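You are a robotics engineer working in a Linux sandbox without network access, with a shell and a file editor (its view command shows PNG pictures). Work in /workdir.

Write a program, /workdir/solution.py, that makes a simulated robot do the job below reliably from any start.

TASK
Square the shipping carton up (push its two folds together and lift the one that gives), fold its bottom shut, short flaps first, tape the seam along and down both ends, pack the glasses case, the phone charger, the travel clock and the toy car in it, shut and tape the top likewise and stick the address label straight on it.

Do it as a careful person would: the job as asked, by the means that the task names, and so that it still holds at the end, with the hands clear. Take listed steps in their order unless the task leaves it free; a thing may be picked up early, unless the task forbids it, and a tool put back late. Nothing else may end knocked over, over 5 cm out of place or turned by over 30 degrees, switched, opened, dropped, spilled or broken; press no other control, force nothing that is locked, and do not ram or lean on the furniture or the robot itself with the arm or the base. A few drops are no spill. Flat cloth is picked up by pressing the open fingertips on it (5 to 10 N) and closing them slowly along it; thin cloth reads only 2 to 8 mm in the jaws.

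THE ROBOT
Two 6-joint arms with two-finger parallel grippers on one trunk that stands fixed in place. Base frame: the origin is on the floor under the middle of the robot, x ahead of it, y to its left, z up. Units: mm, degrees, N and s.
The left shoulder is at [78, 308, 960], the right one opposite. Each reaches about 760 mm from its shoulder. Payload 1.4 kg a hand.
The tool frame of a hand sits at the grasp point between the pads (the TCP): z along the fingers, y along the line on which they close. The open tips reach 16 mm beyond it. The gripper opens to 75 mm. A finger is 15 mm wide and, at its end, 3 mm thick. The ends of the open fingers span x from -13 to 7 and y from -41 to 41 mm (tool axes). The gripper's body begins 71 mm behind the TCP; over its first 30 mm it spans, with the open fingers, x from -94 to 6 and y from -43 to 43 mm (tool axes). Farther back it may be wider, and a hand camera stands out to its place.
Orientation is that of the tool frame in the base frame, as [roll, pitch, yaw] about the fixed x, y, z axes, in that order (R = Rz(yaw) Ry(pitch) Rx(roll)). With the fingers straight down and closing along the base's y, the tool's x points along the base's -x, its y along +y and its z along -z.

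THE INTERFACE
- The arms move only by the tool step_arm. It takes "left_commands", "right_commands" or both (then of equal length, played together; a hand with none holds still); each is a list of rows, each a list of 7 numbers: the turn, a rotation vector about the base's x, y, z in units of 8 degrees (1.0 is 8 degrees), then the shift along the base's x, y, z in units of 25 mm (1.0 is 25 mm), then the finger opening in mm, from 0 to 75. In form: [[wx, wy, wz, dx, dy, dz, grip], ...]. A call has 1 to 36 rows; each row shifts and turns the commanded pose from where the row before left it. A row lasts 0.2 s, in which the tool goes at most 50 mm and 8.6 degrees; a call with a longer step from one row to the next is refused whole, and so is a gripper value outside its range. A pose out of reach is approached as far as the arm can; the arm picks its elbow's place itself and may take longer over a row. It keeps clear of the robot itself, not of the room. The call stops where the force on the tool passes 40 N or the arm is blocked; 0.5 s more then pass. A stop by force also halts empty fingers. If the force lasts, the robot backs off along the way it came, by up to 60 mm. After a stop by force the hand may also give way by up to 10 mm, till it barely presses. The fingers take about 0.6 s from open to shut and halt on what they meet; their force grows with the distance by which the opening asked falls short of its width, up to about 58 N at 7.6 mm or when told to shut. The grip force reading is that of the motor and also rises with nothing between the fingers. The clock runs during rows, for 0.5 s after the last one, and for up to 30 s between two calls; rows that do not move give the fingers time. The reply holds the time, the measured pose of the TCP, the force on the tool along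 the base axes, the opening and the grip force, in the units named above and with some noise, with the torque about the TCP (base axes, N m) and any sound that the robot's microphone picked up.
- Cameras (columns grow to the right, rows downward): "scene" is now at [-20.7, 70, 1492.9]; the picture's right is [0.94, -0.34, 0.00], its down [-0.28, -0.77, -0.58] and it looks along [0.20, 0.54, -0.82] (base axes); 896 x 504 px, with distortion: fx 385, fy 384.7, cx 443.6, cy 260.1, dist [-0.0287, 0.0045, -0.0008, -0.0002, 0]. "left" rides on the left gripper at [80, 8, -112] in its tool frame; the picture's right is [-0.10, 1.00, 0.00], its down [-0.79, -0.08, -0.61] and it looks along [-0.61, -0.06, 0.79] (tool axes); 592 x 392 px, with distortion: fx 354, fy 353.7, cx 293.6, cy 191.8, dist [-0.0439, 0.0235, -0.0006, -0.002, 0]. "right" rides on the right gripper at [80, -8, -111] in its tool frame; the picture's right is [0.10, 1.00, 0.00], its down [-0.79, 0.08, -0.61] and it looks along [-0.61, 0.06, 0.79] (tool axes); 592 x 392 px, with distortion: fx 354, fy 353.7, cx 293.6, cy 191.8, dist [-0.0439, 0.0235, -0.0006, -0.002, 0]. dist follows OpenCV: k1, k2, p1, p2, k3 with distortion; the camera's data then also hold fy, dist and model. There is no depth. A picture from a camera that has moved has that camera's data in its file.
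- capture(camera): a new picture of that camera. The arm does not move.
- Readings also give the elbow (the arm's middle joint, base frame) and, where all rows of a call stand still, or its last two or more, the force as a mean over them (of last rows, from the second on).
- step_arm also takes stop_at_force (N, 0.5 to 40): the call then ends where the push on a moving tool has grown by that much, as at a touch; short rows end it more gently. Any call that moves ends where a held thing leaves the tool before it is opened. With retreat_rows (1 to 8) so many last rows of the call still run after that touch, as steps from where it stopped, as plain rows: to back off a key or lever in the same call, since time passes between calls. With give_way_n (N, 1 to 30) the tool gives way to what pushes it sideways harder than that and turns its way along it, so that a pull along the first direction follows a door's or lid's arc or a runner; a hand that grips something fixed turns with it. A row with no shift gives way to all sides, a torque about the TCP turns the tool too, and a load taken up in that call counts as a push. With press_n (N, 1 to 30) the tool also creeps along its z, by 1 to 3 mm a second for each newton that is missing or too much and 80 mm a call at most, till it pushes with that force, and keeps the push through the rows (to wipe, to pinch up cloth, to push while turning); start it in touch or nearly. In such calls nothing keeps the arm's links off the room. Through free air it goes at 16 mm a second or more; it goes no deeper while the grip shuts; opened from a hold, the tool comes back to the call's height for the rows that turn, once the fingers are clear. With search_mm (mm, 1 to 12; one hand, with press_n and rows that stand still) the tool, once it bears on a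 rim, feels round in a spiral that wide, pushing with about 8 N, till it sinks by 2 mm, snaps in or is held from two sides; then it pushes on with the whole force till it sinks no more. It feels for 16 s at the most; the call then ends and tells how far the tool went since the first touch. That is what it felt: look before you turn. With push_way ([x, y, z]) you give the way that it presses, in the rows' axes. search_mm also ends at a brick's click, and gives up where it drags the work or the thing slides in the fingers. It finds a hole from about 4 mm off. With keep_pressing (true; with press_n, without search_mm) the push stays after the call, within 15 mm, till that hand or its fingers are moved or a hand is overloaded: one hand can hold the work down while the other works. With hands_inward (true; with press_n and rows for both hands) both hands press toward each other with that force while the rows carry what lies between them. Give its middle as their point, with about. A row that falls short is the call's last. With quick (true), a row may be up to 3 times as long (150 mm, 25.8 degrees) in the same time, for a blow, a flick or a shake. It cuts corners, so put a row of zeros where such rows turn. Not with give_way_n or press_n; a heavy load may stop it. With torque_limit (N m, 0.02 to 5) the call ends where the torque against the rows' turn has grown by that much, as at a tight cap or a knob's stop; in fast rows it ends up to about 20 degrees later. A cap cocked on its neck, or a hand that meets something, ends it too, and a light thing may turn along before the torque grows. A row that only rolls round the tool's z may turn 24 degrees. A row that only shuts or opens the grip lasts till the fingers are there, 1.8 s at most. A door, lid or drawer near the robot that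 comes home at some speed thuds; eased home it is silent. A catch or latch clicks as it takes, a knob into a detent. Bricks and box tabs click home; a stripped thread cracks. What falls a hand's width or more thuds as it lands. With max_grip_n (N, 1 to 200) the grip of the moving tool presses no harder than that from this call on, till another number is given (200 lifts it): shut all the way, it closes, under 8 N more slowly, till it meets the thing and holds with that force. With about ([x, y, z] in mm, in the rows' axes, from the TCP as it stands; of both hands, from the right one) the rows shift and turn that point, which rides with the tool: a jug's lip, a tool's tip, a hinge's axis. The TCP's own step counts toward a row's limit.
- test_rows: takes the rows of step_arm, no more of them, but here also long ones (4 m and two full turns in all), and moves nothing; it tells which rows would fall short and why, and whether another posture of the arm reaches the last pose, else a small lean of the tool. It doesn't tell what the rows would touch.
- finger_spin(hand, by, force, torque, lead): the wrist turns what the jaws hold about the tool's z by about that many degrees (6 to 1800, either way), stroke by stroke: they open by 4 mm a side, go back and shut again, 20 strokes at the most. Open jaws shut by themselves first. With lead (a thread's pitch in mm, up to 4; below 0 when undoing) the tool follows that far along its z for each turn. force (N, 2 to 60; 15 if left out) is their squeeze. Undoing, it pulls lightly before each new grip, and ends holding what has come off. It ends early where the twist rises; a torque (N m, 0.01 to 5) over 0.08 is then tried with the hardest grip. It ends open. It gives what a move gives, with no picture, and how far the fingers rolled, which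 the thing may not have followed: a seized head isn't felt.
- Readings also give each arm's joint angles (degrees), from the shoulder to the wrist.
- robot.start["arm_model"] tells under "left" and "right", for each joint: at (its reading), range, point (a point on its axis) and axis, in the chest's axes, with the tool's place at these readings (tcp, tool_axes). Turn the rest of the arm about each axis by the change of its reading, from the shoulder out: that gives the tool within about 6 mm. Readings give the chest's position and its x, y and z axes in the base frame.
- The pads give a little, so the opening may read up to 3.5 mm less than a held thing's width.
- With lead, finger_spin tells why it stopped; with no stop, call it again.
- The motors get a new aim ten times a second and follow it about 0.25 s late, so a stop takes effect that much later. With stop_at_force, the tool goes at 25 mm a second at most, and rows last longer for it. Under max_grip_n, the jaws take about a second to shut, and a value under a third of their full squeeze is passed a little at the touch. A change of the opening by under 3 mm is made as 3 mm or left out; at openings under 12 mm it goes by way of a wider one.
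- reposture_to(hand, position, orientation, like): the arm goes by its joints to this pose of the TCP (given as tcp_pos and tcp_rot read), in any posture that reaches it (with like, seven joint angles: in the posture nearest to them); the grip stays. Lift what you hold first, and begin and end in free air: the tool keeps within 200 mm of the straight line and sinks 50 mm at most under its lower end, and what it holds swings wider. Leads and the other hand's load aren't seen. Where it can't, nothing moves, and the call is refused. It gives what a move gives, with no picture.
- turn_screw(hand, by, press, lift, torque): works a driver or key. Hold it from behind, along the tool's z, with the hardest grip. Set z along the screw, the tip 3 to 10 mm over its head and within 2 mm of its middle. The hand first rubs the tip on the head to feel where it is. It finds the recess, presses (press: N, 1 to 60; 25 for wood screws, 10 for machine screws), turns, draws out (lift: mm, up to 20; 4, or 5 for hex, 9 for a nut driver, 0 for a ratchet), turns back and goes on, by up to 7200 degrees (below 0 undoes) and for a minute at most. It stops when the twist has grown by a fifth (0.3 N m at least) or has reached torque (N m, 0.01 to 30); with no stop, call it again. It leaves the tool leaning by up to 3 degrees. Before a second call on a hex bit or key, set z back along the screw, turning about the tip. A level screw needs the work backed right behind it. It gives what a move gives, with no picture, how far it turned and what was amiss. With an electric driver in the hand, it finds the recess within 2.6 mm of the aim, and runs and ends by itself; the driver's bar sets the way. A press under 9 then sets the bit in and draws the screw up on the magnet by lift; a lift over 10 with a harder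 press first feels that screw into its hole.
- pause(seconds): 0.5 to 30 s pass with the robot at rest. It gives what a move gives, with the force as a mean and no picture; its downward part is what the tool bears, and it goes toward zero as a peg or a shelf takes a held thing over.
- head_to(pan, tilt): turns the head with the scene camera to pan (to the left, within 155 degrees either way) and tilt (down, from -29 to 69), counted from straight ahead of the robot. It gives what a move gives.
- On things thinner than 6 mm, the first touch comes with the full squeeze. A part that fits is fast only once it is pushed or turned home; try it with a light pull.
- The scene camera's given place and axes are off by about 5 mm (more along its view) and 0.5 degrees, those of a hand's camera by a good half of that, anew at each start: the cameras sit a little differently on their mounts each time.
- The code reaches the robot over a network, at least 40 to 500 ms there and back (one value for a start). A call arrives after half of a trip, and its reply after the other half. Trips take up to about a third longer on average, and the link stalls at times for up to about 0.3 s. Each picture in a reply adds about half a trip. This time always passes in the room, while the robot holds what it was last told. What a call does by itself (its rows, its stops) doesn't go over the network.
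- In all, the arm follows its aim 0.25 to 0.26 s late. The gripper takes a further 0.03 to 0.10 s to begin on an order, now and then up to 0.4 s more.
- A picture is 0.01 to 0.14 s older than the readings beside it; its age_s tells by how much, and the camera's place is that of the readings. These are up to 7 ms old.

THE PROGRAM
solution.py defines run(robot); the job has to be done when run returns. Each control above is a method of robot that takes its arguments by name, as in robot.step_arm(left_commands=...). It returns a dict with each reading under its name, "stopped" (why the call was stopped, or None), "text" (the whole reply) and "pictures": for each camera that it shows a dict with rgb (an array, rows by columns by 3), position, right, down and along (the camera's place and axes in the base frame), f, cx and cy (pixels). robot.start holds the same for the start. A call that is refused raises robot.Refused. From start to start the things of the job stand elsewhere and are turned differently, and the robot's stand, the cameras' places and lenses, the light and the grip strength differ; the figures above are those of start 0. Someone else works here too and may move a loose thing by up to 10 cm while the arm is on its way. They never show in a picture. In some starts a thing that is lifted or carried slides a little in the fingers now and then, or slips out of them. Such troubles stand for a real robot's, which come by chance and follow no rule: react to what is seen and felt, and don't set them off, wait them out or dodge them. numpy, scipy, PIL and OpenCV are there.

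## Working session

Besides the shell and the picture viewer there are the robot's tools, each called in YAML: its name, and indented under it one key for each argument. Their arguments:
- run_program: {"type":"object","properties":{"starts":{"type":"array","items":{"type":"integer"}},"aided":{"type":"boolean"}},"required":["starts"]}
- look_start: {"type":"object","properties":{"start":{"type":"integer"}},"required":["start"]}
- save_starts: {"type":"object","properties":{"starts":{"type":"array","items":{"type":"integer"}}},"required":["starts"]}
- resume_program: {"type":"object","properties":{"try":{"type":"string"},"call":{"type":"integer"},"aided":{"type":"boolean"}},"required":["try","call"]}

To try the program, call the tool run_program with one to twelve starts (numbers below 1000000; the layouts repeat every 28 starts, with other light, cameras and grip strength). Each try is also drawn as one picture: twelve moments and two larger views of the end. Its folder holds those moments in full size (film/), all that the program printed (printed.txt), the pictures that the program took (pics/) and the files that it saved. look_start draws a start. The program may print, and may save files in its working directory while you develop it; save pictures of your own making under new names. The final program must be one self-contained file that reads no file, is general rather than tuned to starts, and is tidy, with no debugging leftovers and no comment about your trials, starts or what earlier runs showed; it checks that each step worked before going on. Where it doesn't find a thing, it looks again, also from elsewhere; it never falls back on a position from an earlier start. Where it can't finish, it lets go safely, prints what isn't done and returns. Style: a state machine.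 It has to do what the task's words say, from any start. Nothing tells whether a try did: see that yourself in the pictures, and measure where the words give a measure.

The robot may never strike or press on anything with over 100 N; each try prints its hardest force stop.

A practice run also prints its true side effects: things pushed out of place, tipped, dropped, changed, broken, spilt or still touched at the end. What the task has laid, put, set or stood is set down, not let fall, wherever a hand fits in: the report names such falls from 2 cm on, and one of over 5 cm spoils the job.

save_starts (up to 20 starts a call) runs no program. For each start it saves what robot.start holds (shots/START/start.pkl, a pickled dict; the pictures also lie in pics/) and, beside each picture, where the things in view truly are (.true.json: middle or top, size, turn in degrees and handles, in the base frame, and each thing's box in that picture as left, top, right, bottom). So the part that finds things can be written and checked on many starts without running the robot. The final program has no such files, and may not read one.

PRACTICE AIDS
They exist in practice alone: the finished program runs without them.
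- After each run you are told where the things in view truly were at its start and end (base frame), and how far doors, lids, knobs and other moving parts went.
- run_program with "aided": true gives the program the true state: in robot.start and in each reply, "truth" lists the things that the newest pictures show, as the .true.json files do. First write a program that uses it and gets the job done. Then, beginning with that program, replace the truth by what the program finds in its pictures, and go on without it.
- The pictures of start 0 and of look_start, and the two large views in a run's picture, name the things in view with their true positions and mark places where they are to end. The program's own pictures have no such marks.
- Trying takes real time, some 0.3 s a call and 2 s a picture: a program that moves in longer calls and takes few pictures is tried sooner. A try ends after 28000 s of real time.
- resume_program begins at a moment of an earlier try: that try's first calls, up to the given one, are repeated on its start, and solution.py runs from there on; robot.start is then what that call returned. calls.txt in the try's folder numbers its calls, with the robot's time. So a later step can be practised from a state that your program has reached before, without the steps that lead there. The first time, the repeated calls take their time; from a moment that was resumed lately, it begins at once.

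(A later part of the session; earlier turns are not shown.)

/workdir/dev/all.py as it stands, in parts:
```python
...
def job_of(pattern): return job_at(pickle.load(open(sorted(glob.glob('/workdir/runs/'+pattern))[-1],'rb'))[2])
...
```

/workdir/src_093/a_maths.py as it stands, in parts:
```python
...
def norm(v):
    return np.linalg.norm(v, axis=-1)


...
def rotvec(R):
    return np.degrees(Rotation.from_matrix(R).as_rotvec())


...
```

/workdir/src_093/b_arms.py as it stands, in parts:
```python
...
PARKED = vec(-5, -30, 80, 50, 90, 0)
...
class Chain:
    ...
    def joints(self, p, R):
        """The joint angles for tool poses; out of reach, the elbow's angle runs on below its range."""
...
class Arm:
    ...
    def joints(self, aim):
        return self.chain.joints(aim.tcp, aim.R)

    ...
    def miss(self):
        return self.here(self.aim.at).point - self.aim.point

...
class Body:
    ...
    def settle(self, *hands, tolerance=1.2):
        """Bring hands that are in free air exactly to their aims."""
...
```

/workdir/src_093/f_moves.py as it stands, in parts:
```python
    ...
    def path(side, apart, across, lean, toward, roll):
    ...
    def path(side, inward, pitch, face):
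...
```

```bash
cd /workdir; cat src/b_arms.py
```

```text
# ---------------------------------------------------------------- the arms

UPPER, FORE, FORE_SKEW, WRIST, HAND, CRANK, HUB = 264.0, 252.2, 13.76, 73.9, 166.5, 44.0, 20.0
Q_LOW = vec(-148, -88, 19, -88, 2, -118)
Q_HIGH = vec(173, 118, 175, 88, 178, 118)
STIFFNESS = vec(80, 80, 80, 10, 10, 10)          # N m per radian
SLACK = vec(0.2, 0.7, 0.45, 0.3, 0.4, 0.33)      # friction holds each joint back by so much
LASH = vec(0.17, 0.05, 0, 0.03, 0.05, 0)         # each link trails its motor by so much
TIP = vec(0, 0, 16)
PARKED = vec(-5, -30, 80, 50, 90, 0)

FINGER_BALLS = np.array([(2, 2, 11, 5), (-1, 3, 2, 7), (-4, 5, -10, 10), (-7, 7, -28, 13), (-28, 7, -30, 13),
                         (-10, 10, -54, 16), (-45, 10, -48, 16), (-80, 10, -58, 17)], float)
HAND_BALLS = np.array([(x, y, -88, 19) for x in (-12, -44, -76) for y in (-26, 0, 26)]
                      + [(-44, 0, -125, 32), (-44, 0, -170, 36), (80, 0, -112, 20), (45, 0, -118, 11),
                         (18, 0, -122, 11)], float)
TRUNK = Blocks(upright((35, 0, 826), (270, 874, 72)), upright((-10, 0, 1200), (100, 100, 700)),
               *(upright((60, 300 * side, 900), (110, 110, 110)) for side in SIDE.values()))
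TABLE = Blocks(upright((500, 0, TABLE_TOP - 100), (3000, 3000, 200)))


class Chain:
    """An arm's kinematics, with the faults of its joints' zeros and of its footing."""

    def __init__(self, hand, faults=(0,) * 11):
        faults = np.array(faults, float)
        self.side = SIDE[hand]
        self.zero = faults[:6]
        self.foot = vec(60, 300 * self.side, 960) + faults[6:9]
        self.tilt = from_rotvec(vec(*faults[9:], 0))

    def joints(self, p, R):
        """The joint angles for tool poses; out of reach, the elbow's angle runs on below its range."""
        z, x = R[..., 2] @ self.tilt, R[..., 0] @ self.tilt
        c = (p - self.foot) @ self.tilt - HAND * z - CRANK * x
        radial = unit(c * (1, 1, 0))
        aside = np.degrees(np.arcsin(np.clip(dot(z, cross(Z, radial)), -1, 1)))
        pitch = atan2(dot(z, radial), z[..., 2]) % 360
        under = cos(pitch)[..., None] * radial - sin(pitch)[..., None] * Z
        roll = atan2(dot(cross(under, x), z), dot(under, x))
        out, up = dot(c, radial) - HUB - WRIST * sin(pitch), c[..., 2] - WRIST * cos(pitch)
        span = np.hypot(out, up)
        bend = np.degrees(np.arccos(np.clip((span ** 2 - UPPER ** 2 - FORE ** 2) / (2 * UPPER * FORE), -1, 1)))
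        shoulder = atan2(out, up) - atan2(FORE * sin(bend), UPPER + FORE * cos(bend))
        elbow = bend + FORE_SKEW
        return np.stack([-self.side * atan2(c[..., 1], c[..., 0]), shoulder,
                         elbow - np.maximum(0, span - UPPER - FORE), pitch - shoulder - elbow,
                         90 + self.side * aside, -self.side * roll], axis=-1) - self.zero

    def links(self, q):
        """Shoulder, elbow, wrist and the wrist's centre, the way its motor stands out, and the tool's pose."""
        swing, shoulder, elbow, wrist, aside, roll = np.moveaxis(q + self.zero, -1, 0)[..., None]
        ahead, left, up = self.tilt.T
        radial = cos(swing) * ahead - self.side * sin(swing) * left
        across = cross(up, radial)
        pitch, aside, roll = shoulder + elbow + wrist, self.side * (aside - 90), -self.side * roll
        points = [self.foot + HUB * radial]
        for length, angle in ((UPPER, shoulder), (FORE, shoulder + elbow - FORE_SKEW), (WRIST, pitch)):
            points.append(points[-1] + length * (sin(angle) * radial + cos(angle) * up))
        under = cos(pitch) * radial - sin(pitch) * up
        z = cos(aside) * (sin(pitch) * radial + cos(pitch) * up) + sin(aside) * across
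        x = cos(roll) * under + sin(roll) * cross(z, under)
        return (*points, -under, points[-1] + HAND * z + CRANK * x, np.stack([x, cross(z, x), z], axis=-1))

    def pose(self, q):
        return self.links(q)[-2:]

    def jacobian(self, q):
        """Shift (mm) and turn (rad) of the tool for a radian of each joint."""
        p, R = self.pose(q[..., None, :] + np.vstack([np.zeros(6), np.degrees(np.eye(6) * 1e-4)]))
        turn = R[..., 1:, :, :] @ np.swapaxes(R[..., :1, :, :], -1, -2)
        return np.concatenate([p[..., 1:, :] - p[..., :1, :], turn[..., [2, 0, 1], [1, 2, 0]]], axis=-1) / 1e-4

    def balls(self, q, grip):
        """The arm as balls (x, y, z, radius), from the fingertips back."""
        shoulder, elbow, wrist, centre, out, p, R = self.links(q)
        finger = FINGER_BALLS + vec(0, grip / 2, 0, 0)
        fingers = np.stack([finger, finger * (1, -1, 1, 1)], axis=1).reshape(-1, 4)
        fore = wrist - elbow
        crook = elbow + fore * 0.057 + cross(fore, unit(cross(Z, shoulder - self.foot))) * 0.231
        rest = [(centre + 65 * out, 36), (wrist + 45 * out + 0.27 * (centre - wrist), 22)]
        rest += [(crook + (wrist - crook) * s, radius) for s, radius in ((1, 43), (0.83, 34), (0.65, 30), (0.48, 30))]
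        rest += [(crook * 0.75 + elbow * 0.15 + wrist * 0.1, 74)]
        rest += [(elbow + (shoulder - elbow) * s, radius) for s, radius in ((0.2, 40), (0.5, 32))]
        rest = np.stack([np.insert(point, 3, radius, axis=-1) for point, radius in rest], axis=-2)
        return np.concatenate([carried(np.vstack([fingers, HAND_BALLS]), p, R), rest], axis=-2)


@dataclass
class Aim:
    """Where a point of the tool is to be, and with what force it is to push there; near is what it works on."""
    point: np.ndarray
    R: np.ndarray
    at: np.ndarray = field(default_factory=NONE.copy)
    push: np.ndarray = field(default_factory=NONE.copy)
    grip: float = None
    near: Blocks = field(default_factory=Blocks)
    brace: np.ndarray = field(default_factory=NONE.copy)             # a further push that the work does not yield to

    @property
    def tcp(self):
        return self.point - times(self.R, self.at)

    @property
    def wrench(self):
        return wrench_of(self.push + self.brace, times(self.R, self.at))

    def by(self, shift=NONE, **changes):
        return replace(self, point=self.point + shift, **changes)

    def holding(self, blocks):
        """Balls along the edges of what the tool takes here, in its axes."""
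        return carried(blocks.balls(15), -self.tcp @ self.R, self.R.T)


@dataclass
class Load:
    """What a hand carries, in the tool's axes; the thing as it lay, and the aims above and at that place."""
    weight: float = 0.0
    centre: np.ndarray = field(default_factory=NONE.copy)
    balls: np.ndarray = field(default_factory=lambda: np.zeros((0, 4)))
    thing: object = None
    way_back: tuple = ()

    def wrench(self, R):
        return wrench_of(Z * self.weight, R @ self.centre)


class Arm:
    """One arm's state, and the rows that bring its soft joints to an aim."""

    def __init__(self, hand, reply):
        self.hand = hand
        self.nominal = self.chain = Chain(hand)
        self.lag = np.zeros(6)
        self.load, self.free_bias = Load(), np.zeros(6)
        self.read(reply)
        self.grip = min(75, round(self.width))
        self.forget()

    def read(self, reply):
        R = Rotation.from_euler('xyz', reply[self.hand + '_tcp_rot'], degrees=True).as_matrix()
        self.reading = (vec(*reply[self.hand + '_tcp_pos']), R)
        self.q = self.nominal.joints(*self.reading) - self.lag
        self.force = vec(*reply[self.hand + '_force'])
        self.width = reply[self.hand + '_width']

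    def here(self, at=NONE):
        p, R = self.chain.pose(self.q)
        return Aim(p + R @ at, R, at)

    def joints(self, aim):
        return self.chain.joints(aim.tcp, aim.R)

    def posture(self, q):
        return Aim(*self.chain.pose(q))

    def balls(self, q, grip=None, load=None):
        balls, load = self.chain.balls(q, max(self.width, self.grip) if grip is None else grip), load or self.load
        if len(load.balls):
            balls = np.concatenate([balls, carried(load.balls, *self.chain.pose(q))], axis=-2)
        return balls

    def forget(self):
        """After a stop the robot commands about the pose that the tool has got to."""
        self.adrift = True
        self.aim = self.here()
        self.way = np.zeros(6)
        self.bias = np.zeros(6)
        self.command = self.nominal.pose(self.q + self.lag + self.give(self.q, self.load.wrench(self.aim.R)))

    def take_up(self, load):
        self.load, self.free_bias = load, self.bias

    def let_go(self):
        self.load, self.bias = Load(), self.free_bias

    def give(self, q, wrench):
        """How far the joints yield when the tool exerts a wrench."""
        if not wrench.any():
            return np.zeros(6)
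        return np.degrees(times(self.chain.jacobian(q), wrench) / 1000 / STIFFNESS)

    def rows_needed(self, aim, step, turn):
        return max(norm(aim.tcp - self.aim.tcp) / step, norm(rotvec(aim.R @ self.aim.R.T)) / turn,
                   norm(aim.push - self.aim.push) / 2.5, 1 if aim.grip is None else 1 + abs(aim.grip - self.grip) // 7)

    def rows_to(self, aim, count):
        old, old_grip, rows = self.aim, self.grip, []
        begin, swing = old.tcp + old.R @ aim.at, rotvec(aim.R @ old.R.T)
        last = self.joints(old)
        for s in np.arange(1, count + 1) / count:
            R = from_rotvec(swing * s) @ old.R
            q = self.chain.joints(begin + (aim.point - begin) * s - R @ aim.at, R)
            self.way = np.clip(self.way + (q - last) / 0.15, -1, 1)
            self.lag = np.clip(self.lag + q - last, -LASH, LASH)
            if aim.grip is not None:
                self.grip = old_grip + (aim.grip - old_grip) * s
            wrench = old.wrench + (aim.wrench - old.wrench) * s
            wanted = q + self.lag + self.bias + SLACK * self.way + self.give(q, wrench + self.load.wrench(R))
            rows.append(self.row_to(*self.nominal.pose(np.clip(wanted, Q_LOW, Q_HIGH))))
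            last = q
        self.aim = replace(aim, grip=None)
        return rows

    def row_to(self, p, R):
        shift, swing = p - self.command[0], rotvec(R @ self.command[1].T)
        share = min(1.0, 49 / max(norm(shift), 1e-9), 8.5 / max(norm(swing), 1e-9))
        self.command = (self.command[0] + shift * share, from_rotvec(swing * share) @ self.command[1])
        return [float(value) for value in (*swing * share / 8, *shift * share / 25, np.clip(self.grip, 0, 75))]

    def take_back(self, rows):
        """Strike rows that were not run from the command."""
        p, R = self.command
        for row in rows[::-1]:
            p, R = p - 25 * vec(*row[3:6]), from_rotvec(-8 * vec(*row[:3])) @ R
        self.forget()
        self.command = p, R

    def correct(self):
        """Shift the command by what the joints have missed, and by their slack where they must turn back."""
        miss = self.joints(self.aim) - self.q
        way = np.sign(miss) * (abs(miss) > 0.06)
        self.bias = np.clip(self.bias + miss * abs(way), -2.0, 2.0)
        self.way = np.where(way * self.way < 0, 0.5 * way, self.way)

    def miss(self):
        return self.here(self.aim.at).point - self.aim.point

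    def lack(self):
        """How far the tool has stayed behind in the way that it pushes."""
        return -dot(self.miss(), self.aim.push) / max(norm(self.aim.push), 1e-9)

    def is_there(self, tolerance):
        return max(norm(self.miss()), norm(rotvec(self.aim.R @ self.here().R.T))) < tolerance


def joint_room(q):
    """By how much the joint nearest to its end stays clear of it."""
    return np.minimum(q - Q_LOW, Q_HIGH - q).min(axis=-1)


def joint_line(a, b, step):
    return np.linspace(a, b, max(2, math.ceil(abs(b - a).max() / step) + 1))


def find_route(start, goal, is_free, clearance):
    """Postures between which straight moves of the joints are free; two trees grow till they meet."""
    rng = np.random.default_rng(0)
    trees = [[[start]], [[goal]]]
    for tree, reach in itertools.product(trees, (5, 8, 12, 16)):
        around = np.clip(tree[-1][-1] + reach * unit(rng.normal(size=(150, 6))), Q_LOW + 1, Q_HIGH - 1)
        clearest = around[np.argsort(np.exp(-clearance(around) / 12).sum(axis=1))[:20]]
        tree += itertools.islice((tree[-1] + [q] for q in clearest if is_free(tree[-1][-1], q)), 1)
    for k in range(500):
        grown, other = trees[k % 2], trees[1 - k % 2]
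        target = rng.dirichlet((0.6, 0.6, 0.6)) @ [start, goal, PARKED] + rng.normal(0, 5 + k / 15, 6)
        target = np.clip(target, Q_LOW + 3, Q_HIGH - 3)
        branch = min(grown, key=lambda path: norm(path[-1] - target))
        target = branch[-1] + (target - branch[-1]) * min(1, rng.uniform(8, 50) / norm(target - branch[-1]))
        if not is_free(branch[-1], target):
            continue
        grown.append(branch + [target])
        partner = min(other, key=lambda path: norm(path[-1] - target))
        if is_free(target, partner[-1]):
            path = (grown[-1] + partner[::-1])[::1 if k % 2 == 0 else -1]
            route, reached = [start], 0
            while reached < len(path) - 1:
                reached = next((j for j in range(len(path) - 1, reached + 1, -1)
                                if is_free(path[reached], path[j])), reached + 1)
                route.append(path[reached])
            return route
    return None


class Body:
    """Both arms."""

    def __init__(self, robot):
        self.robot = robot
        self.arms = {hand: Arm(hand, robot.start) for hand in HANDS}
        self.left, self.right = self.arms.values()

    def take(self, reply):
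        for arm in self.arms.values():
            arm.read(reply)
        return reply

    def move(self, left=None, right=None, step=30.0, turn=6.0, rest=0, **options):
        """Lead the hands through their aims, in time with each other; tell why the robot stopped, if it did."""
        paths = {self.arms[hand]: [path] if isinstance(path, Aim) else list(path)
                 for hand, path in zip(HANDS, (left, right)) if path}
        rows = {arm: [] for arm in paths}
        for arm in paths:
            if arm.adrift:
                self.restate(arm)
        for k in range(max(map(len, paths.values()))):
            aims = {arm: path[min(k, len(path) - 1)] for arm, path in paths.items()}
            count = math.ceil(max(arm.rows_needed(aim, step, turn) for arm, aim in aims.items()))
            for arm, aim in aims.items():
                rows[arm] += arm.rows_to(aim, count)
        for arm in rows:
            rows[arm] += [arm.row_to(*arm.command)] * rest
        for k in range(0, len(rows[arm]), 36):
            stopped = self.send({arm: rows[arm][k:] for arm in rows}, options)
            if stopped:
                return stopped
        return None

    def restate(self, arm):
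        """Tell the robot a hand's pose outright, since rows only add to whatever it commands."""
        p, R = arm.command
        with suppress(self.robot.Refused):
            self.take(self.robot.reposture_to(hand=arm.hand, position=p.tolist(), like=np.insert(arm.q, 2, 0).tolist(),
                                              orientation=Rotation.from_matrix(R).as_euler('xyz', True).tolist()))
            arm.adrift = False

    def send(self, rows, options):
        """Run as many rows as one call takes. A stop resets both commands, a row out of reach only its own hand's."""
        reply = self.take(self.robot.step_arm(**{arm.hand + '_commands': rows[arm][:36] for arm in rows}, **options))
        short = dict(re.findall(r'(left|right) hand out of reach[^:]*: row (\d+)', reply['text']))
        for hand, arm in self.arms.items():
            if reply['stopped'] or hand in short:
                arm.forget()
            elif short:
                arm.take_back(rows.get(arm, [])[min(map(int, short.values())):])
        return reply['stopped'] or short and 'out of reach'

    def go(self, **move):
        """A move that must not be stopped."""
        stopped = self.move(**move)
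        if stopped:
            raise Setback(f'the arm was stopped ({stopped})')

    def settle(self, *hands, tolerance=1.2):
        """Bring hands that are in free air exactly to their aims."""
        for attempt in range(4):
            astray = [self.arms[hand] for hand in hands if not self.arms[hand].is_there(tolerance)]
            if not astray:
                return
            if attempt > 1 and max(norm(arm.miss()) for arm in astray) > 11.5:
                raise Setback("something is in the hand's way")
            for arm in astray:
                arm.correct()
            self.go(**{arm.hand: arm.aim for arm in astray})

    def reach(self, tolerance=1.2, step=30.0, **paths):
        self.go(step=step, **paths)
        self.settle(*paths, tolerance=tolerance)

    def insist(self, **paths):
        """Lead hands against something that yields; each pushes the harder, the more it stays behind."""
        more = dict.fromkeys(paths, 0.0)
        for aims in zip(*paths.values()):
            for _ in range(4):
                self.go(step=7, turn=4, **{hand: aim.by(push=aim.push * (1 + more[hand] / max(norm(aim.push), 3)))
                                           for hand, aim in zip(paths, aims)})
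                lacks = {hand: self.arms[hand].lack() for hand in paths}
                more = {hand: np.clip(more[hand] + np.clip(lack / 6, -1.5, 1.5), -2, 7) * bool(lack)
                        for hand, lack in lacks.items()}
                if max(lacks.values()) < 6:
                    break
            if max(lacks.values()) > 20:
                raise Setback('the card does not yield')

    def feel(self, way, **aims):
        """Press lightly on a surface at each aim; tell by how much it lies off the aim."""
        self.go(step=5, **{hand: aim.by(way * 2, push=way * 4) for hand, aim in aims.items()})
        return {hand: way * dot(self.arms[hand].here(aim.at).point - aim.point, way) for hand, aim in aims.items()}

    def set_grip(self, force=200, **openings):
        for hand, opening in openings.items():
            self.arms[hand].grip = opening
        self.move(rest=2, max_grip_n=force, **{hand: self.arms[hand].aim for hand in openings})

    def set_down(self, hand):
        """Lower what a hand holds till it rests on something, and let go."""
        arm = self.arms[hand]
        height = TABLE.gaps(arm.balls(arm.q)).min()
        self.move(step=5, stop_at_force=8, **{hand: arm.here().by(Z * -height)})
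        arm.let_go()
        self.set_grip(**{hand: 75})

    def clearance(self, obstacles, **postures):
        """For each ball of the arms at these postures, its distance from the obstacles and from the other arm."""
        balls = {hand: arm.balls(postures.get(hand, arm.q)) for hand, arm in self.arms.items()}
        return np.concatenate([np.minimum((obstacles + TABLE).gaps(balls[hand]),
                                          gaps_between(balls[hand], balls[OTHER[hand]])) for hand in postures], axis=-1)

    def route(self, obstacles, margin, **goals):
        """A free way for one hand, or a straight and free one for both, as their postures; None if there is none."""
        starts = {hand: self.arms[hand].joints(self.arms[hand].aim) for hand in goals}
        ends = {hand: self.arms[hand].joints(goal) for hand, goal in goals.items()}
        start, end = (np.concatenate(list(postures.values())) for postures in (starts, ends))
        at_start, at_end = self.clearance(obstacles, **starts), self.clearance(obstacles, **ends)

        def clearance(postures):
            return self.clearance(obstacles, **dict(zip(goals, np.hsplit(postures, len(goals)))))

        def is_free(a, b):
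            line = joint_line(a, b, 2.0)
            wanted = np.minimum(at_start + 0.5 * norm(line - start)[:, None], at_end + 0.5 * norm(line - end)[:, None])
            return bool((clearance(line) > np.minimum(wanted - 3, margin)).all())

        if is_free(start, end):
            return [start, end]
        return find_route(start, end, is_free, clearance) if len(goals) == 1 else None

    def follow(self, route, **goals):
        line = np.vstack([joint_line(a, b, 0.3) for a, b in zip(route, route[1:])])
        lines = dict(zip(goals, np.hsplit(line, len(goals))))
        poses = [self.arms[hand].chain.pose(lines[hand]) for hand in goals]
        rows = np.max([np.maximum(norm(np.diff(p, axis=0)) / 40, norm(rotvec(R[1:] @ R[:-1].transpose(0, 2, 1))) / 7.2)
                       for p, R in poses], axis=0).cumsum()
        marks = np.searchsorted(rows, np.arange(0.5, rows[-1] - 0.3))
        self.go(step=48, turn=8.4, **{hand: [*map(self.arms[hand].posture, lines[hand][marks]), goal.by(grip=None)]
                                      for hand, goal in goals.items()})

    def travel(self, obstacles, **goals):
        """Take hands to their goals through free air: together if the straight way is free, else one by one."""
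        def gap_to_other(hand):
            arm, other = self.arms[hand], self.arms[OTHER[hand]]
            return gaps_between(arm.balls(arm.joints(goals[hand])), other.balls(other.q)).min()

        singles = [{hand: goals[hand]} for hand in sorted(goals, key=gap_to_other)[::-1] if gap_to_other(hand) > 0]
        for margin, movers in itertools.product((22, 8, 0), [goals] * (len(goals) - 1) + singles):
            route = self.route(obstacles, margin, **movers)
            if route:
                self.follow(route, **movers)
                for hand in goals.keys() - movers.keys():
                    self.travel(obstacles, **{hand: goals[hand]})
                return
        raise Setback('the arm has no free way')

    def back_off(self, obstacles):
        """End all pushing, and draw each hand that is near something straight away from it."""
        for hand, arm in self.arms.items():
            here, arm.bias = arm.here(), np.zeros(6)
            now = self.clearance(obstacles, **{hand: arm.q})
            ways = np.vstack([Z, -here.R[:, 2], unit(np.random.default_rng(0).normal(size=(80, 3)))])
            shifts = ways[:, None] * np.arange(6, 61, 6)[:, None] * (now.min() < 25)
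            q = arm.joints(here.by(shifts))
            gaps = self.clearance(obstacles, **{hand: q})
            nearer = np.minimum(gaps - np.minimum(now, 15), 0).min(axis=(1, 2))
            merit = np.minimum(gaps[:, -1], 40).mean(axis=1) + 2 * nearer + 5 * np.minimum(joint_room(q[:, -1]), 0)
            self.move(step=10, **{hand: [here, here.by(shifts[merit.argmax(), -1])]})
```

View /workdir/runs/094_start54/film.png

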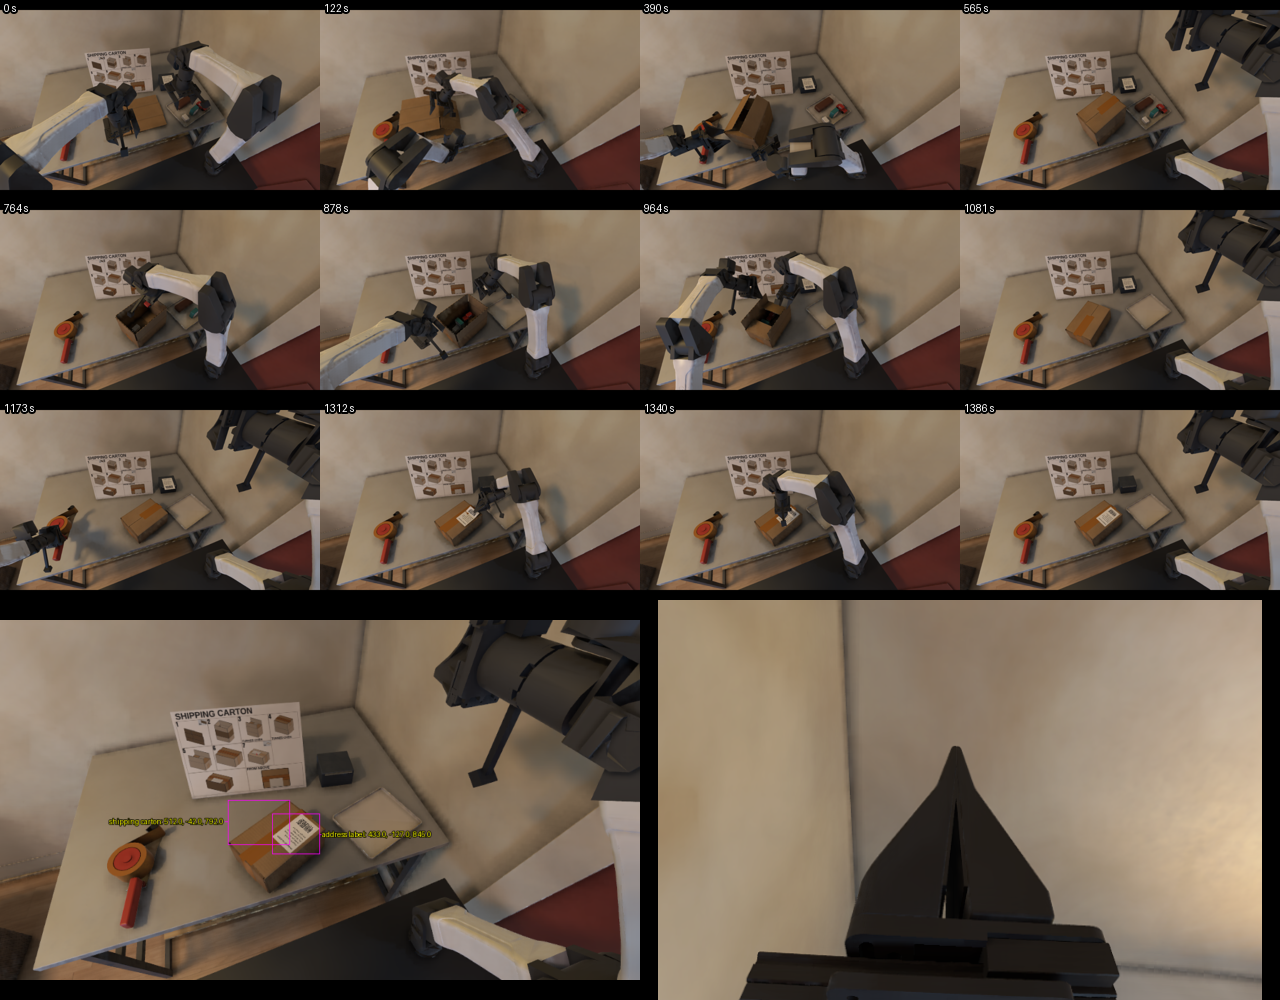

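```bash
cd /workdir && for s in 54 55 57 58 59; do echo "--- $s"; grep -B3 "hand's way" runs/094_start$s/log.txt | cut -c1-190 | head -24; done; grep -n " tape" runs/094_start55/settle.txt | tail -12
```

```text
--- 54
  >> 546 the right wrist leant on something, up to 5 N
  >> 547 the right wrist leant on something, up to 10 N
  >> 548 the right wrist leant on something, up to 10 N
SETBACK something is in the hand's way ['stick_label', 'approach', 'settle', 'settle']
--- 55
  handle 4.6
531 take l 1,-1,-1 p0 w22  C=519,-85,792/-69/90
  plan l 25/25 [48] r 25/23 [ 75  19 112 137]
SETBACK something is in the hand's way ['tape', 'begin', 'approach', 'settle', 'settle']
--
559 take l 2,-1,0 p0 w22  C=519,-85,792/-69/90
  plan l 25/25 [48] r 25/23 [ 75  19 112 137]
  >> 563 heard: rip
SETBACK something is in the hand's way ['tape', 'begin', 'approach', 'settle', 'settle']
--
  handle 5.4
590 take l 0,0,-2 p0 w22  C=519,-85,792/-69/90
  plan l 25/25 [48] r 25/23 [ 77  17 110 137]
SETBACK something is in the hand's way ['tape', 'begin', 'approach', 'settle', 'settle']
--
  handle 5.5
617 take l 2,0,0 p0 w22  C=519,-85,792/-69/90
  plan l 25/25 [49] r 25/23 [ 75  19 112 137]
SETBACK something is in the hand's way ['tape', 'begin', 'approach', 'settle', 'settle']
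--- 57
  seen 485 (460 -52 -35.8) S c90 [74  0 85  0] -> (459 -54 -36.4) S c90 [74  0 83  0] 0.92 err [ 78. 122.   1.] -179.4 
  seen 485 (431 -166 -43.2) S c90 [74  0 85  0] -> (413 -131 -32.3) S c90 [37  0 89  0] 0.25 err [28. 49.  1.] -175.3 
  plan l 12/8 [28 34  0] r 12/11 [19  5  0]
SETBACK something is in the hand's way ['fold_long_flaps', 'perform', 'begin', 'approach', 'settle', 'settle']
--
  seen 492 (459 -54 -36.4) S c90 [74  0 83  0] -> (459 -54 -36.4) S c90 [74  0 83  0] 0.92 err [ 79. 122.   1.] -179.4 
== fold_long_flaps 492 t 1200.0 cpu 271.6
  plan l 12/8 [28 34  0] r 12/11 [19  5  0]
SETBACK something is in the hand's way ['fold_long_flaps', 'perform', 'begin', 'approach', 'settle', 'settle']
--- 58
  found 582 gun 0.76 [-0.2 -0.4] 0
== stick_label 582 t 1571.5 cpu 341.1
  plan r 24/15 [ 30  -1  66 288]
SETBACK something is in the hand's way ['stick_label', 'look_closely', 'begin', 'approach', 'settle', 'settle']
--
  plan r 24/15 [ 30  -1  66 288]
  found 594 label 0.86 [-0.3 -7.3] -0
  plan r 20/18 [-42  12   0] l 25/21 [ 23 -36 258]
SETBACK something is in the hand's way ['stick_label', 'approach', 'settle', 'settle']
--
  plan r 24/14 [ 29  -1  65 297]
  found 607 label 0.86 [-0.9 -0.5] -0
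  plan r 20/18 [-42  12   0] l 25/21 [ 24 -35 250]
SETBACK something is in the hand's way ['stick_label', 'approach', 'settle', 'settle']
--- 59
  seen 302 (395 52 -53.4) S c90 [93  0 95  0] -> (400 54 -55.8) S c90 [93  0 95  0] 0.33 err [0. 9. 1.] -3.8 
== tape 302 t 737.1 cpu 129.3
  plan l 21/17 [ 49 -45   0] r 21/17 [ 49 -45   0]
SETBACK something is in the hand's way ['tape', 'make_room', 'shift_carton', 'perform', 'begin', 'approach', 'settle', 'settle']
--
  plan l 22/22 [48] r 25/23 [ 81  22  93 153]
781 tape r -8,-7,-3 p14 w0  C=566,76,792/-46/90 R[37 -3 15] b47 y-1
782 tape l 4,-4,10 p0 w22  C=566,76,792/-46/90 R[42 -3 10] b49 y-1
SETBACK something is in the hand's way ['tape', 'reach', 'settle', 'settle']
--
  handle 6.5
806 take l 0,-1,1 p0 w22  C=566,76,792/-46/90
  plan l 22/22 [48] r 25/23 [ 74  24  98 148]
SETBACK something is in the hand's way ['tape', 'begin', 'approach', 'settle', 'settle']
65:520 tape l3.6 l2.5 = 2.0
66:522 tape = 1.5
67:528 tape l1.4 l1.5 l1.2 l1.9 = 2.0
69:547 tape l4.2 = 0.7
70:553 tape l10.3 l12.7 l6.5 l2.7 = 2.4
71:556 tape l2.6 = 0.9
73:575 tape l4.9 = 1.2
74:581 tape l9.4 l12.4 l4.5 l4.4 = 2.9
75:587 tape l3.0 l2.7 l2.5 l1.9 = 2.2
77:606 tape l4.8 = 0.9
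78:612 tape l13.3 l14.5 l5.7 l4.6 = 2.4
79:614 tape = 1.0
```

```bash
cd /workdir && for s in 53 54 55 57 58 59 60 61 62 63 64; do echo -n "$s: "; python3 - <<E
import re
L=[l.split() for l in open('runs/094_start$s/settle.txt')]
import numpy as np
f=[];e=[]
for l in L:
    i=l.index('='); a=[float(x[1:]) for x in l[2:i]]; b=[float(x) for x in l[i+1:]]
    f.append(a[0] if a else b[0]); e.append(max(b))
print(len(L),'first',np.percentile(f,(50,90,100)),'end',np.percentile(e,(50,90,100)))
E
done; awk '{m=0; for(i=3;i<=NF;i++){v=$i; sub(/^[lr]/,"",v); if(v+0>m)m=v+0}; if(m>9.5)print FILENAME,$0}' runs/094_start*/settle.txt | sed 's/runs.094_start//; s/.settle.txt//' | head -70
```

```text
53: 80 first [ 3.6   8.35 16.4 ] end [1.4  2.12 4.9 ]
54: 78 first [ 3.65  6.53 13.1 ] end [1.4  2.53 5.2 ]
55: 79 first [ 3.5   6.46 13.3 ] end [1.3 2.2 3.1]
57: 86 first [ 3.65  7.5  13.2 ] end [1.45 2.35 4.1 ]
58: 78 first [ 4.05  7.56 19.9 ] end [1.5  2.63 7.5 ]
59: 107 first [ 2.9   5.98 17.5 ] end [1.2 1.9 7.1]
60: 24 first [2.8  7.32 8.2 ] end [1.  5.  6.4]
61: 86 first [ 3.8   7.55 19.7 ] end [1.3  2.25 4.9 ]
62: 81 first [ 4.5  8.3 12.2] end [1.6 3.2 9.7]
63: 110 first [ 3.6   7.71 13.8 ] end [1.6  2.62 6.1 ]
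64: 84 first [ 3.3   8.07 22.4 ] end [1.4  2.87 5.6 ]
53 184 tape l16.4 l2.6 l3.1 l2.8 = 1.9
53 289 tip_over l2.5 r9.7 = 1.9 1.7
53 408 pack r10.5 r5.5 r3.2 = 1.4
53 513 tape l10.2 r3.0 l3.0 r3.6 l4.4 r2.3 l2.6 = 1.6 1.8
53 534 tape l12.3 r7.9 l7.0 r4.2 l2.3 r2.8 l3.1 = 2.7 1.1
53 603 stick_label r9.6 = 1.2
54 108 fold_short_flaps l10.6 r3.0 l2.8 r2.1 l2.1 r2.2 l2.5 = 5.2 0.5
54 414 fold_long_flaps l13.1 r8.3 l5.9 r2.3 l3.1 l4.2 = 3.6 0.6
54 517 tape l11.8 r5.2 l4.8 r2.1 l4.7 r2.4 l3.0 = 3.6 1.0
54 538 tape l10.0 l8.2 l4.0 l2.6 = 1.4
55 245 tape l10.9 r4.8 = 0.3 1.1
55 273 tip_over l7.1 r6.2 l10.1 r4.6 = 1.0 1.7
55 392 pack r3.6 r10.4 = 2.2
55 553 tape l10.3 l12.7 l6.5 l2.7 = 2.4
55 581 tape l9.4 l12.4 l4.5 l4.4 = 2.9
55 612 tape l13.3 l14.5 l5.7 l4.6 = 2.4
57 284 tape l11.4 = 1.6
57 288 tape l3.3 l11.4 = 0.3
57 294 tape l11.5 l4.0 l3.4 l2.3 = 1.3
57 321 tape l11.6 l4.5 l5.3 l2.9 = 1.0
57 607 tape l10.4 l2.4 = 1.0
57 629 tape l13.2 r5.7 l13.8 l8.9 r2.3 l3.4 = 2.1 0.7
58 198 tape l12.3 r2.4 l11.8 l9.0 = 1.8 1.6
58 360 pack r10.0 r5.9 r4.9 r4.5 = 1.2
58 504 tape l19.9 l18.4 l7.9 l2.9 = 4.2 1.3
58 646 smooth_label l11.6 = 1.7
59 234 fold_short_flaps l9.8 r3.3 l2.1 = 1.6 0.7
59 324 tape l8.0 r3.4 l9.9 = 1.0 1.7
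59 724 tape l17.5 l20.3 l8.1 l2.5 = 7.1 1.8
61 164 fold_short_flaps l4.7 r2.0 l8.6 r2.7 l2.3 l10.5 = 1.9 1.2
61 241 tape l9.6 r6.5 l2.3 l3.1 l3.2 = 0.9 0.7
61 301 tape l17.6 r5.2 l7.5 l5.6 = 1.7 1.3
61 543 tape l6.6 l11.0 l5.4 l2.0 = 1.6
61 555 tape l19.7 r3.3 l13.5 l7.3 = 1.8 1.2
61 611 tape l12.1 r12.1 l5.0 r3.4 l5.0 r2.6 = 1.9 1.4
61 642 stick_label r9.6 r5.1 = 0.9
62 264 tape l12.2 r5.2 l8.9 r2.2 l6.3 r3.5 l3.6 r3.2 = 2.1 4.0
62 475 fold_long_flaps l6.5 r3.9 l10.2 r4.8 l8.6 r3.0 l4.4 = 3.0 1.6
62 567 tape l2.3 l9.7 l9.7 l9.7 = 9.7
62 573 tape l7.2 l10.6 l3.1 l5.0 = 3.2
62 588 tape l3.2 r5.3 l12.9 r2.5 l6.0 l5.3 = 7.0 1.0
62 620 stick_label r11.2 r12.7 r2.9 r4.1 = 1.9
62 623 stick_label r10.0 = 1.8
62 638 stick_label l9.5 l12.0 l8.5 l6.8 = 4.9
63 238 tip_over r12.2 r7.7 r7.5 r2.4 = 2.3
63 325 tape l5.1 r13.9 r4.0 r4.0 l2.0 r4.6 = 0.6 2.4
63 432 tape l10.4 l14.7 l7.2 l6.9 = 4.0
63 533 pack l3.3 r18.4 l3.6 r10.7 l3.4 r8.6 r3.7 = 1.2 1.6
63 543 pack r12.8 r2.3 r2.9 r2.4 = 3.8
63 648 pack r13.4 r4.6 r5.2 r3.8 = 1.8
63 654 pack r9.7 r5.1 r3.4 r2.5 = 3.4
63 753 tape l13.8 r10.5 l16.3 l4.7 l5.2 = 6.1 1.3
64 271 tape l7.5 r2.2 l10.3 l2.7 l2.4 = 1.0 0.9
64 371 pack r10.2 r2.4 r4.3 = 1.1
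64 518 tape l22.4 r4.1 l16.7 r2.4 l7.6 l4.2 = 3.8 1.4
64 620 tape l15.1 l7.2 l10.1 l3.6 = 4.3 1.3
```

```bash
cd /workdir && ls runs/094_start58 | tr '\n' ' '; sed -n 582,598p runs/094_start58/calls.txt | cut -c1-200
```

```text
calls.txt film film.png log.txt pics printed.txt s0000_look_round.pkl s0006_calibrate.pkl s0051_square_up.pkl s0093_tip_over.pkl s0100_fold_short_flaps.pkl s0109_recover.pkl s0113_fold_short_flaps.pkl s0141_fold_long_flaps.pkl s0179_tape.pkl s0219_tape.pkl s0284_tip_over.pkl s0296_tip_over.pkl s0306_pack.pkl s0335_pack.pkl s0365_pack.pkl s0398_pack.pkl s0430_fold_short_flaps.pkl s0453_fold_long_flaps.pkl s0487_tape.pkl s0523_tape.pkl s0578_tidy_gun.pkl s0582_stick_label.pkl s0585_recover.pkl s0589_stick_label.pkl s0597_recover.pkl s0601_stick_label.pkl s0610_recover.pkl s0614_stick_label.pkl s0640_smooth_label.pkl s0656_end.pkl settle.txt shots.pkl solution.py 582 1571.8 s capture
583 1577.2 s step_arm
584 1578.3 s step_arm
585 1579.3 s step_arm
586 1580.6 s step_arm
587 1582.1 s step_arm
588 1586.6 s step_arm
589 1587.0 s capture
590 1592.3 s step_arm
591 1593.4 s step_arm
592 1594.5 s step_arm
593 1595.6 s step_arm
594 1596.0 s capture
595 1601.6 s step_arm
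596 1602.7 s step_arm
597 1603.8 s step_arm
598 1605.0 s step_arm
```

```bash
cd /workdir && sed -n 1,80p dev/all.py | cut -c1-200
```

```text
# the program's sources in one namespace
import glob,sys,pickle,json,time
open('/tmp/prog.py','w').write('\n\n'.join(open(f).read() for f in sorted(glob.glob('/workdir/src/*.py')))+'\nSTOP=FILM=[];RESUME=None;TRUTH=0\n'+open('/workdir/dev/hooks.py').read())
exec(compile(open('/tmp/prog.py').read(),'/tmp/prog.py','exec')); Dev.log=sys.stdout
class Pic(dict):
    def __getitem__(s,k): v=dict.__getitem__(s,k); return cv2.imdecode(v,1) if k=='rgb' and v.ndim<3 else v
def shots(run):
    f=open(run+'/shots.pkl','rb'); out=[]
    try:
        while 1: e=list(pickle.load(f)); e[2]=Pic(e[2]); out.append(e)
    except EOFError: return out
class Fake:
    class Refused(Exception): pass
    start=pickle.load(open('/workdir/shots/27/start.pkl','rb'))
    def capture(s,camera): return {'pictures':{camera:s.pic}}
def job_at(d,pic=None):
    j=Dev.job=Job(Fake()); thaw(j,copy.deepcopy(d)); j.robot.pic=pic; return j
def job_of(pattern): return job_at(pickle.load(open(sorted(glob.glob('/workdir/runs/'+pattern))[-1],'rb'))[2])
np.set_printoptions(precision=1,suppress=True,linewidth=200)
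def draw(im,view,blocks,col=(0,255,0),k=1,sp=4):
    o=Outline(view,blocks,sp); P=o.points(blocks)
    for (x,y),s in zip((view.project(P)+.5)*k-.5,view.shows(P)):
        if abs(x)<1e4 and abs(y)<1e4: cv2.circle(im,(round(x),round(y)),0,col if s else (255,0,255),-1)
def big(rgb,k=1): return cv2.resize(np.ascontiguousarray(rgb[...,::-1]),None,fx=k,fy=k,interpolation=cv2.INTER_CUBIC)
def tile(ims,cols,out='/tmp/m.png'):
    ims=list(ims)
    while len(ims)%cols: ims.append(ims[0]*0)
    cv2.imwrite(out,np.vstack([np.hstack(ims[i:i+cols]) for i in range(0,len(ims),cols)]))
TRUE={'tray':'lost property tray','feeder':'label feeder','label':'address label','gun':'red tape gun','case':'glasses case','charger':'phone charger','clock':'travel clock','car':'toy car'}

def layouts(pat='05[12]_*'):
    for run in sorted(glob.glob('/workdir/runs/'+pat),key=lambda r:int(r.split('start')[1])):
        s=int(run.split('start')[1]); f='/workdir/runs/layout%02d.pkl'%s
        if not os.path.exists(f):
            S=shots(run); j=job_at(S[-1][3]); T={t['name']:t for e in S[::-1] for t in e[4]}
            for n,t in TRUE.items():
                if t in T: j.things[n]=Thing(n,on_table(T[t]['centre']),T[t]['yaw'])
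            pickle.dump({n:(t.centre,t.yaw) for n,t in j.things.items()},open(f,'wb'))
    for f in sorted(glob.glob('/workdir/runs/layout*.pkl')):
        j=Dev.job=Job(Fake()); j.things={n:(Carton if n=='carton' else Thing)(n,*t) for n,t in pickle.load(open(f,'rb')).items()}
        for a in j.body.arms.values(): a.q=PARKED.copy(); a.forget()
        yield int(f[-6:-4]),j
def brief(ch): return ' '.join('%s %.0f/%.0f %s'%(h[0],c.room,c.merit,c.numbers.round().astype(int)) for h,c in ch.items())
def where(c): return '(%.0f %.0f %.0f)'%(*c.centre[:2],c.yaw)
def why(j,ch,ob):
    out=[]
    for h,c in ch.items():
        arm=j.body.arms[h]; L=[]
        for k,a in enumerate(c.aims):
            q=arm.joints(a); b=arm.balls(q,a.grip,c.ways.load)
            for n,v in (('lo',(q-Q_LOW)*(3,3,.9,3,3,3)),('hi',(Q_HIGH-q)*3),('near',a.near.gaps(b[:len(LEEWAY)])+LEEWAY),('tab',TABLE.gaps(b[:len(LEEWAY)])+LEEWAY),('ob',ob.gaps(b)+5*(b[:,3]<18)))+(((
                L.append((v.min(),n,v.argmin(),k))
        L.sort(); seen=[]
        for v,n,i,k in L:
            if n not in [s[1] for s in seen] and v<25 and len(seen)<3: seen.append((v,n,i,k))
        out.append('%s%s '%(h[0],c.numbers.round().astype(int))+' '.join('%.0f:%s%d@%d'%s for s in seen))
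    return ' | '.join(out)
def mock_at(n,state): return job_at(pickle.load(open('/tmp/mock_%d_%s.pkl'%(n,state),'rb')))
def topview(j,*extra,k=.4,arms=None):
    im=np.full((int(1100*k),int(1500*k),3),255,np.uint8); P=lambda p:(int((750-p[1])*k),int((1000-p[0])*k))
    def box(B,col):
        for b in B.balls(6): cv2.circle(im,P(b),0,col,-1)
    box(TRUNK,(0,0,0))
    for n,t in j.things.items(): box(t.blocks if n=='table' else t.bulk,(0,100,200) if n=='carton' else (120,120,120))
    for c in extra: box(c.blocks,(0,170,0))
    for B in arms or []:
        for b in B: cv2.circle(im,P(b),max(1,int(b[3]*k)),(255,0,0),1)
    return im
```

```bash
cd /workdir && cat > /tmp/a.py <<'E'
import sys; sys.path.insert(0,'dev')
from all import *
import glob
for s,n in ((58,585),(58,597),(58,610),(55,536),(55,564),(55,595),(57,488),(57,495),(59,306),(59,784),(59,811),(54,548)):
    j=job_of('094_start%d/s%04d*'%(s,n))
    for a in j.body.arms.values():
        if norm(a.miss())>6: print(s,n,a.hand,'miss',a.miss().round(),'dq',(a.joints(a.aim)-a.q).round(1),'bias',a.bias.round(1),'way',a.way.round(1),'q',a.q.round())
E
python3 /tmp/a.py
```

```text
58 585 right miss [ 7. -1. 12.] dq [ 0.   0.   1.5 -0.2  0.   0. ] bias [-0.1 -1.7  2.  -1.8 -0.2 -0. ] way [-0.5  1.   0.5 -1.  -1.   1. ] q [ -3.  56.  44.  43.  68. 109.]
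58 597 right miss [ 5. -2. 21.] dq [ 0.2  0.7  0.3  2.5 -0.1 -1.1] bias [ 0.6  1.3  1.5  1.9 -0.9 -1.7] way [ 1.   1.   0.5  1.  -1.  -1. ] q [ 17.  62.  96. -58. 131. 101.]
58 610 left miss [ 0. -2.  7.] dq [-1.2 -0.9  2.  -0.7 -1.4 -0.1] bias [0. 0. 0. 0. 0. 0.] way [-1. -1.  1. -1. -1.  1.] q [ -4. -29.  78.  51.  91.   0.]
58 610 right miss [ 3. -0. 15.] dq [ 0.   0.5  0.1  1.9 -0.3 -1.1] bias [ 0.6  0.9  1.4  1.  -1.4 -1.3] way [ 1.   1.   0.5  0.5 -1.  -1. ] q [ 18.  62.  96. -55. 132. 102.]
55 536 left miss [ -6.   2. -12.] dq [-0.2 -0.5 -0.7 -0.   0.3  0.2] bias [ 0.  -0.4  0.5 -0.7 -0.4 -0.2] way [-0.5 -0.5 -0.5 -0.5  0.5  0.5] q [ 60.  12. 111.   4. 131. -99.]
55 564 left miss [ -6.   4. -15.] dq [-0.2 -0.8 -0.4 -0.7  0.2  0. ] bias [-0.   0.1  0.3 -0.5 -0.4 -0.1] way [-0.5 -0.5 -0.5  1.   0.5 -1. ] q [ 60.  12. 111.   4. 132. -99.]
55 595 left miss [ -6.   5. -17.] dq [-0.1 -0.7 -0.9 -0.3  0.3  0.3] bias [ 0.3  0.1  0.4 -0.6  0.1  0.1] way [-0.5 -0.5 -0.5 -0.5  0.5 -1. ] q [  59.   12.  111.    3.  131. -100.]
57 488 left miss [ -5.   1. -11.] dq [-0.1  0.3 -2.5  0.5  0.1  0. ] bias [ 0.3  1.8 -2.   2.   0.1  0. ] way [ 1.   1.  -1.   1.  -1.   0.5] q [25. 57. 35. 55. 60.  5.]
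57 495 left miss [ -5.   3. -14.] dq [ 0.  -0.4 -1.8  0.  -0.  -0.1] bias [ 0.2  2.  -2.   2.   0.2  0.1] way [ 1.   1.  -1.   1.   0.5  0.5] q [25. 58. 34. 55. 60.  5.]
59 306 left miss [ 6. -6.  9.] dq [-0.1 -0.1 -0.1  3.   0.3 -0. ] bias [ 0.7 -0.3  0.4  2.   1.2 -0.5] way [ 1.   1.  -0.5  0.5  1.  -0.5] q [ 40. -40. 166. -12. 108.  47.]
59 784 left miss [ 7. -4.  9.] dq [ 0.2  0.1 -0.   1.9 -0.2 -0.3] bias [-0.   0.4  0.3  1.  -0.4 -0.1] way [-0.3  1.   1.   0.5 -0.5 -0.5] q [ 50.   9. 116.   6. 142. -84.]
59 784 right miss [-8. -7. -3.] dq [-0.2  0.5 -0.7 -1.9 -1.8  0.1] bias [ 0.1 -1.   0.3 -0.3  0.1  0.1] way [ 1.  1.  1. -1.  1.  1.] q [20. 55. 53. 53. 81. 49.]
59 811 left miss [ -5.   2. -12.] dq [-0.1 -0.9 -0.3 -0.4  0.3 -0. ] bias [-0.2  0.4 -0.9  0.5 -0.3  0.3] way [-0.5 -0.5 -0.5 -0.5  0.5  0.5] q [ 50.   9. 113.  13. 141. -85.]
54 548 right miss [ 6.  9. 15.] dq [-1.   0.2  0.6  2.3 -0.5 -0.7] bias [ 1.5  1.9 -0.8  2.   0.4  0.3] way [ 1.   1.   0.5  0.5  0.5 -1. ] q [  9.  55. 118. -63. 135. 106.]
```

```bash
cd /workdir && cat > /tmp/a.py <<'E'
import sys; sys.path.insert(0,'dev')
from all import *
import glob
for s in (58,57):
  for f in sorted(glob.glob('runs/094_start%d/s0*'%s))[::2]:
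    j=job_of(f[5:]); out=''
    for a in j.body.arms.values():
        out+=' %s %s %s'%(a.hand[0]+'P '[int(norm(a.q-PARKED)>8)],(a.command[0]-a.reading[0]).round(),rotvec(a.command[1]@a.reading[1].T).round(1))
    print(s,f[-24:].split('/')[-1][:12],out)
E
python3 /tmp/a.py
```

```text
58 s0000_look_r  l  [-0.  0. -0.] [-0.  0. -0.] r  [ 0.  0. -0.] [ 0. -0. -0.]
58 s0051_square  lP [-1.  2.  6.] [ 0.4 -1.3  0.3] rP [-4. -3.  1.] [-0.5 -0.1 -0.5]
58 100_fold_sho  lP [-1.  3. -1.] [-0.3 -0.7  0.7] rP [-3. -1. -4.] [-0.1  0.6 -0.4]
58 113_fold_sho  lP [ 0.  0. -1.] [-0.4  0.4  0.1] rP [-2.  3. -1.] [0.5 0.2 0.7]
58 s0179_tape.p  lP [-2.  4. -2.] [-0.3 -0.5  0.5] rP [-0. -0. -0.] [ 0.3 -0.5 -0.3]
58 s0284_tip_ov  l  [-1.  0.  4.] [-0.7 -0.8 -0.1] rP [ 0. -2. -2.] [-0.2  0.1 -0.5]
58 s0306_pack.p  lP [-2.  2. -2.] [-0.3 -0.6  0. ] rP [-2. -2. -1.] [ 0.3 -0.4 -0.4]
58 s0365_pack.p  lP [-2.  2. -2.] [-0.2 -0.6 -0.1] rP [-1.  0. -1.] [-0.5 -0.1  0.5]
58 430_fold_sho  lP [-2.  2. -2.] [-0.5 -0.5  0.1] rP [-2. -0.  1.] [-0.3 -0.2  0.1]
58 s0487_tape.p  lP [-3.  2. -9.] [-0.4  1.1  0.2] rP [-2. -3.  1.] [-0.3 -0.  -0. ]
58 s0578_tidy_g  lP [-6. -0. -4.] [-0.5 -0.1 -0.3] rP [-3. -3. -0.] [-0.4  0.1  0. ]
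58 s0585_recove  l  [-4.  1. -4.] [0.3 0.2 0.3] r  [-3. -0. -8.] [ 0.6  0.5 -0.1]
58 s0597_recove  lP [-2. -1. -3.] [-0.6 -0.4 -0.6] r  [-22.   9. -62.] [-5.4 10.2  3. ]
58 s0610_recove  lP [-3.  1. -5.] [-0.5 -0.2 -0.3] r  [-17.  10. -47.] [-4.   7.8  3.4]
58 s0640_smooth  l  [-3. -1. -4.] [-0.8  0.3 -0. ] r  [-4. -1. -3.] [-0.5 -0.2 -0.3]
57 s0000_look_r  l  [-0.  0.  0.] [0. 0. 0.] r  [-0.  0. -0.] [-0. -0. -0.]
57 s0057_square  lP [-4.  1.  2.] [ 0.5 -0.2  0.2] rP [-5. -2.  1.] [-0.4 -0.  -0.1]
57 s0105_square  lP [-1. -0.  2.] [-0.1  0.2  0.2] rP [-1.  1. -2.] [0.  0.4 0.3]
57 149_fold_sho  lP [-3.  1.  3.] [-0.5  0.1  0.2] rP [-1. -0.  0.] [ 0.4 -0.3 -1. ]
57 s0214_tape.p  lP [-1.  2.  3.] [-0.2 -0.5  0.4] rP [-4.  0.  4.] [ 0.2 -1.6 -0.6]
57 s0329_tip_ov  l  [-0. -4.  2.] [-0.5  0.4 -0.1] rP [ 0. -3. -1.] [-0.4 -0.6 -0.8]
57 s0353_pack.p  lP [-1.  0. -3.] [-0.3  0.9  0.7] rP [ 2. -2. -2.] [ 0.1 -0.4 -0.7]
57 s0405_pack.p  lP [-2. -1. -2.] [-0.3  0.7  0.2] rP [-4.  0.  1.] [ 0.4 -0.3 -0.3]
57 452_fold_sho  lP [-2. -1. -2.] [-0.3  0.7  0.2] rP [ 1. -1.  7.] [-0.6 -1.5 -0.6]
57 s0488_recove  l  [-1. -5. -2.] [ 0.   0.8 -0.4] r  [ 1.  2. -5.] [-0.6  1.  -0.1]
57 s0495_recove  l  [ 1. -3. -1.] [ 0.4  0.3 -0. ] r  [ 1.  0. -6.] [-0.5  0.6 -0.3]
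57 s0530_tape.p  lP [ 3. -0. -2.] [0.5 0.9 0.6] rP [ 0. -2. -2.] [-0.4 -0.2 -0.6]
57 s0650_tidy_g  l  [ 2. -7. -1.] [-0.5  0.  -0.3] rP [-3. -3. -2.] [-0.7 -0.  -0.8]
57 s0686_smooth  l  [-0. -3.  2.] [-0.   0.5 -0.1] r  [-1. -1. -3.] [-0.4 -0.3  0.2]
```

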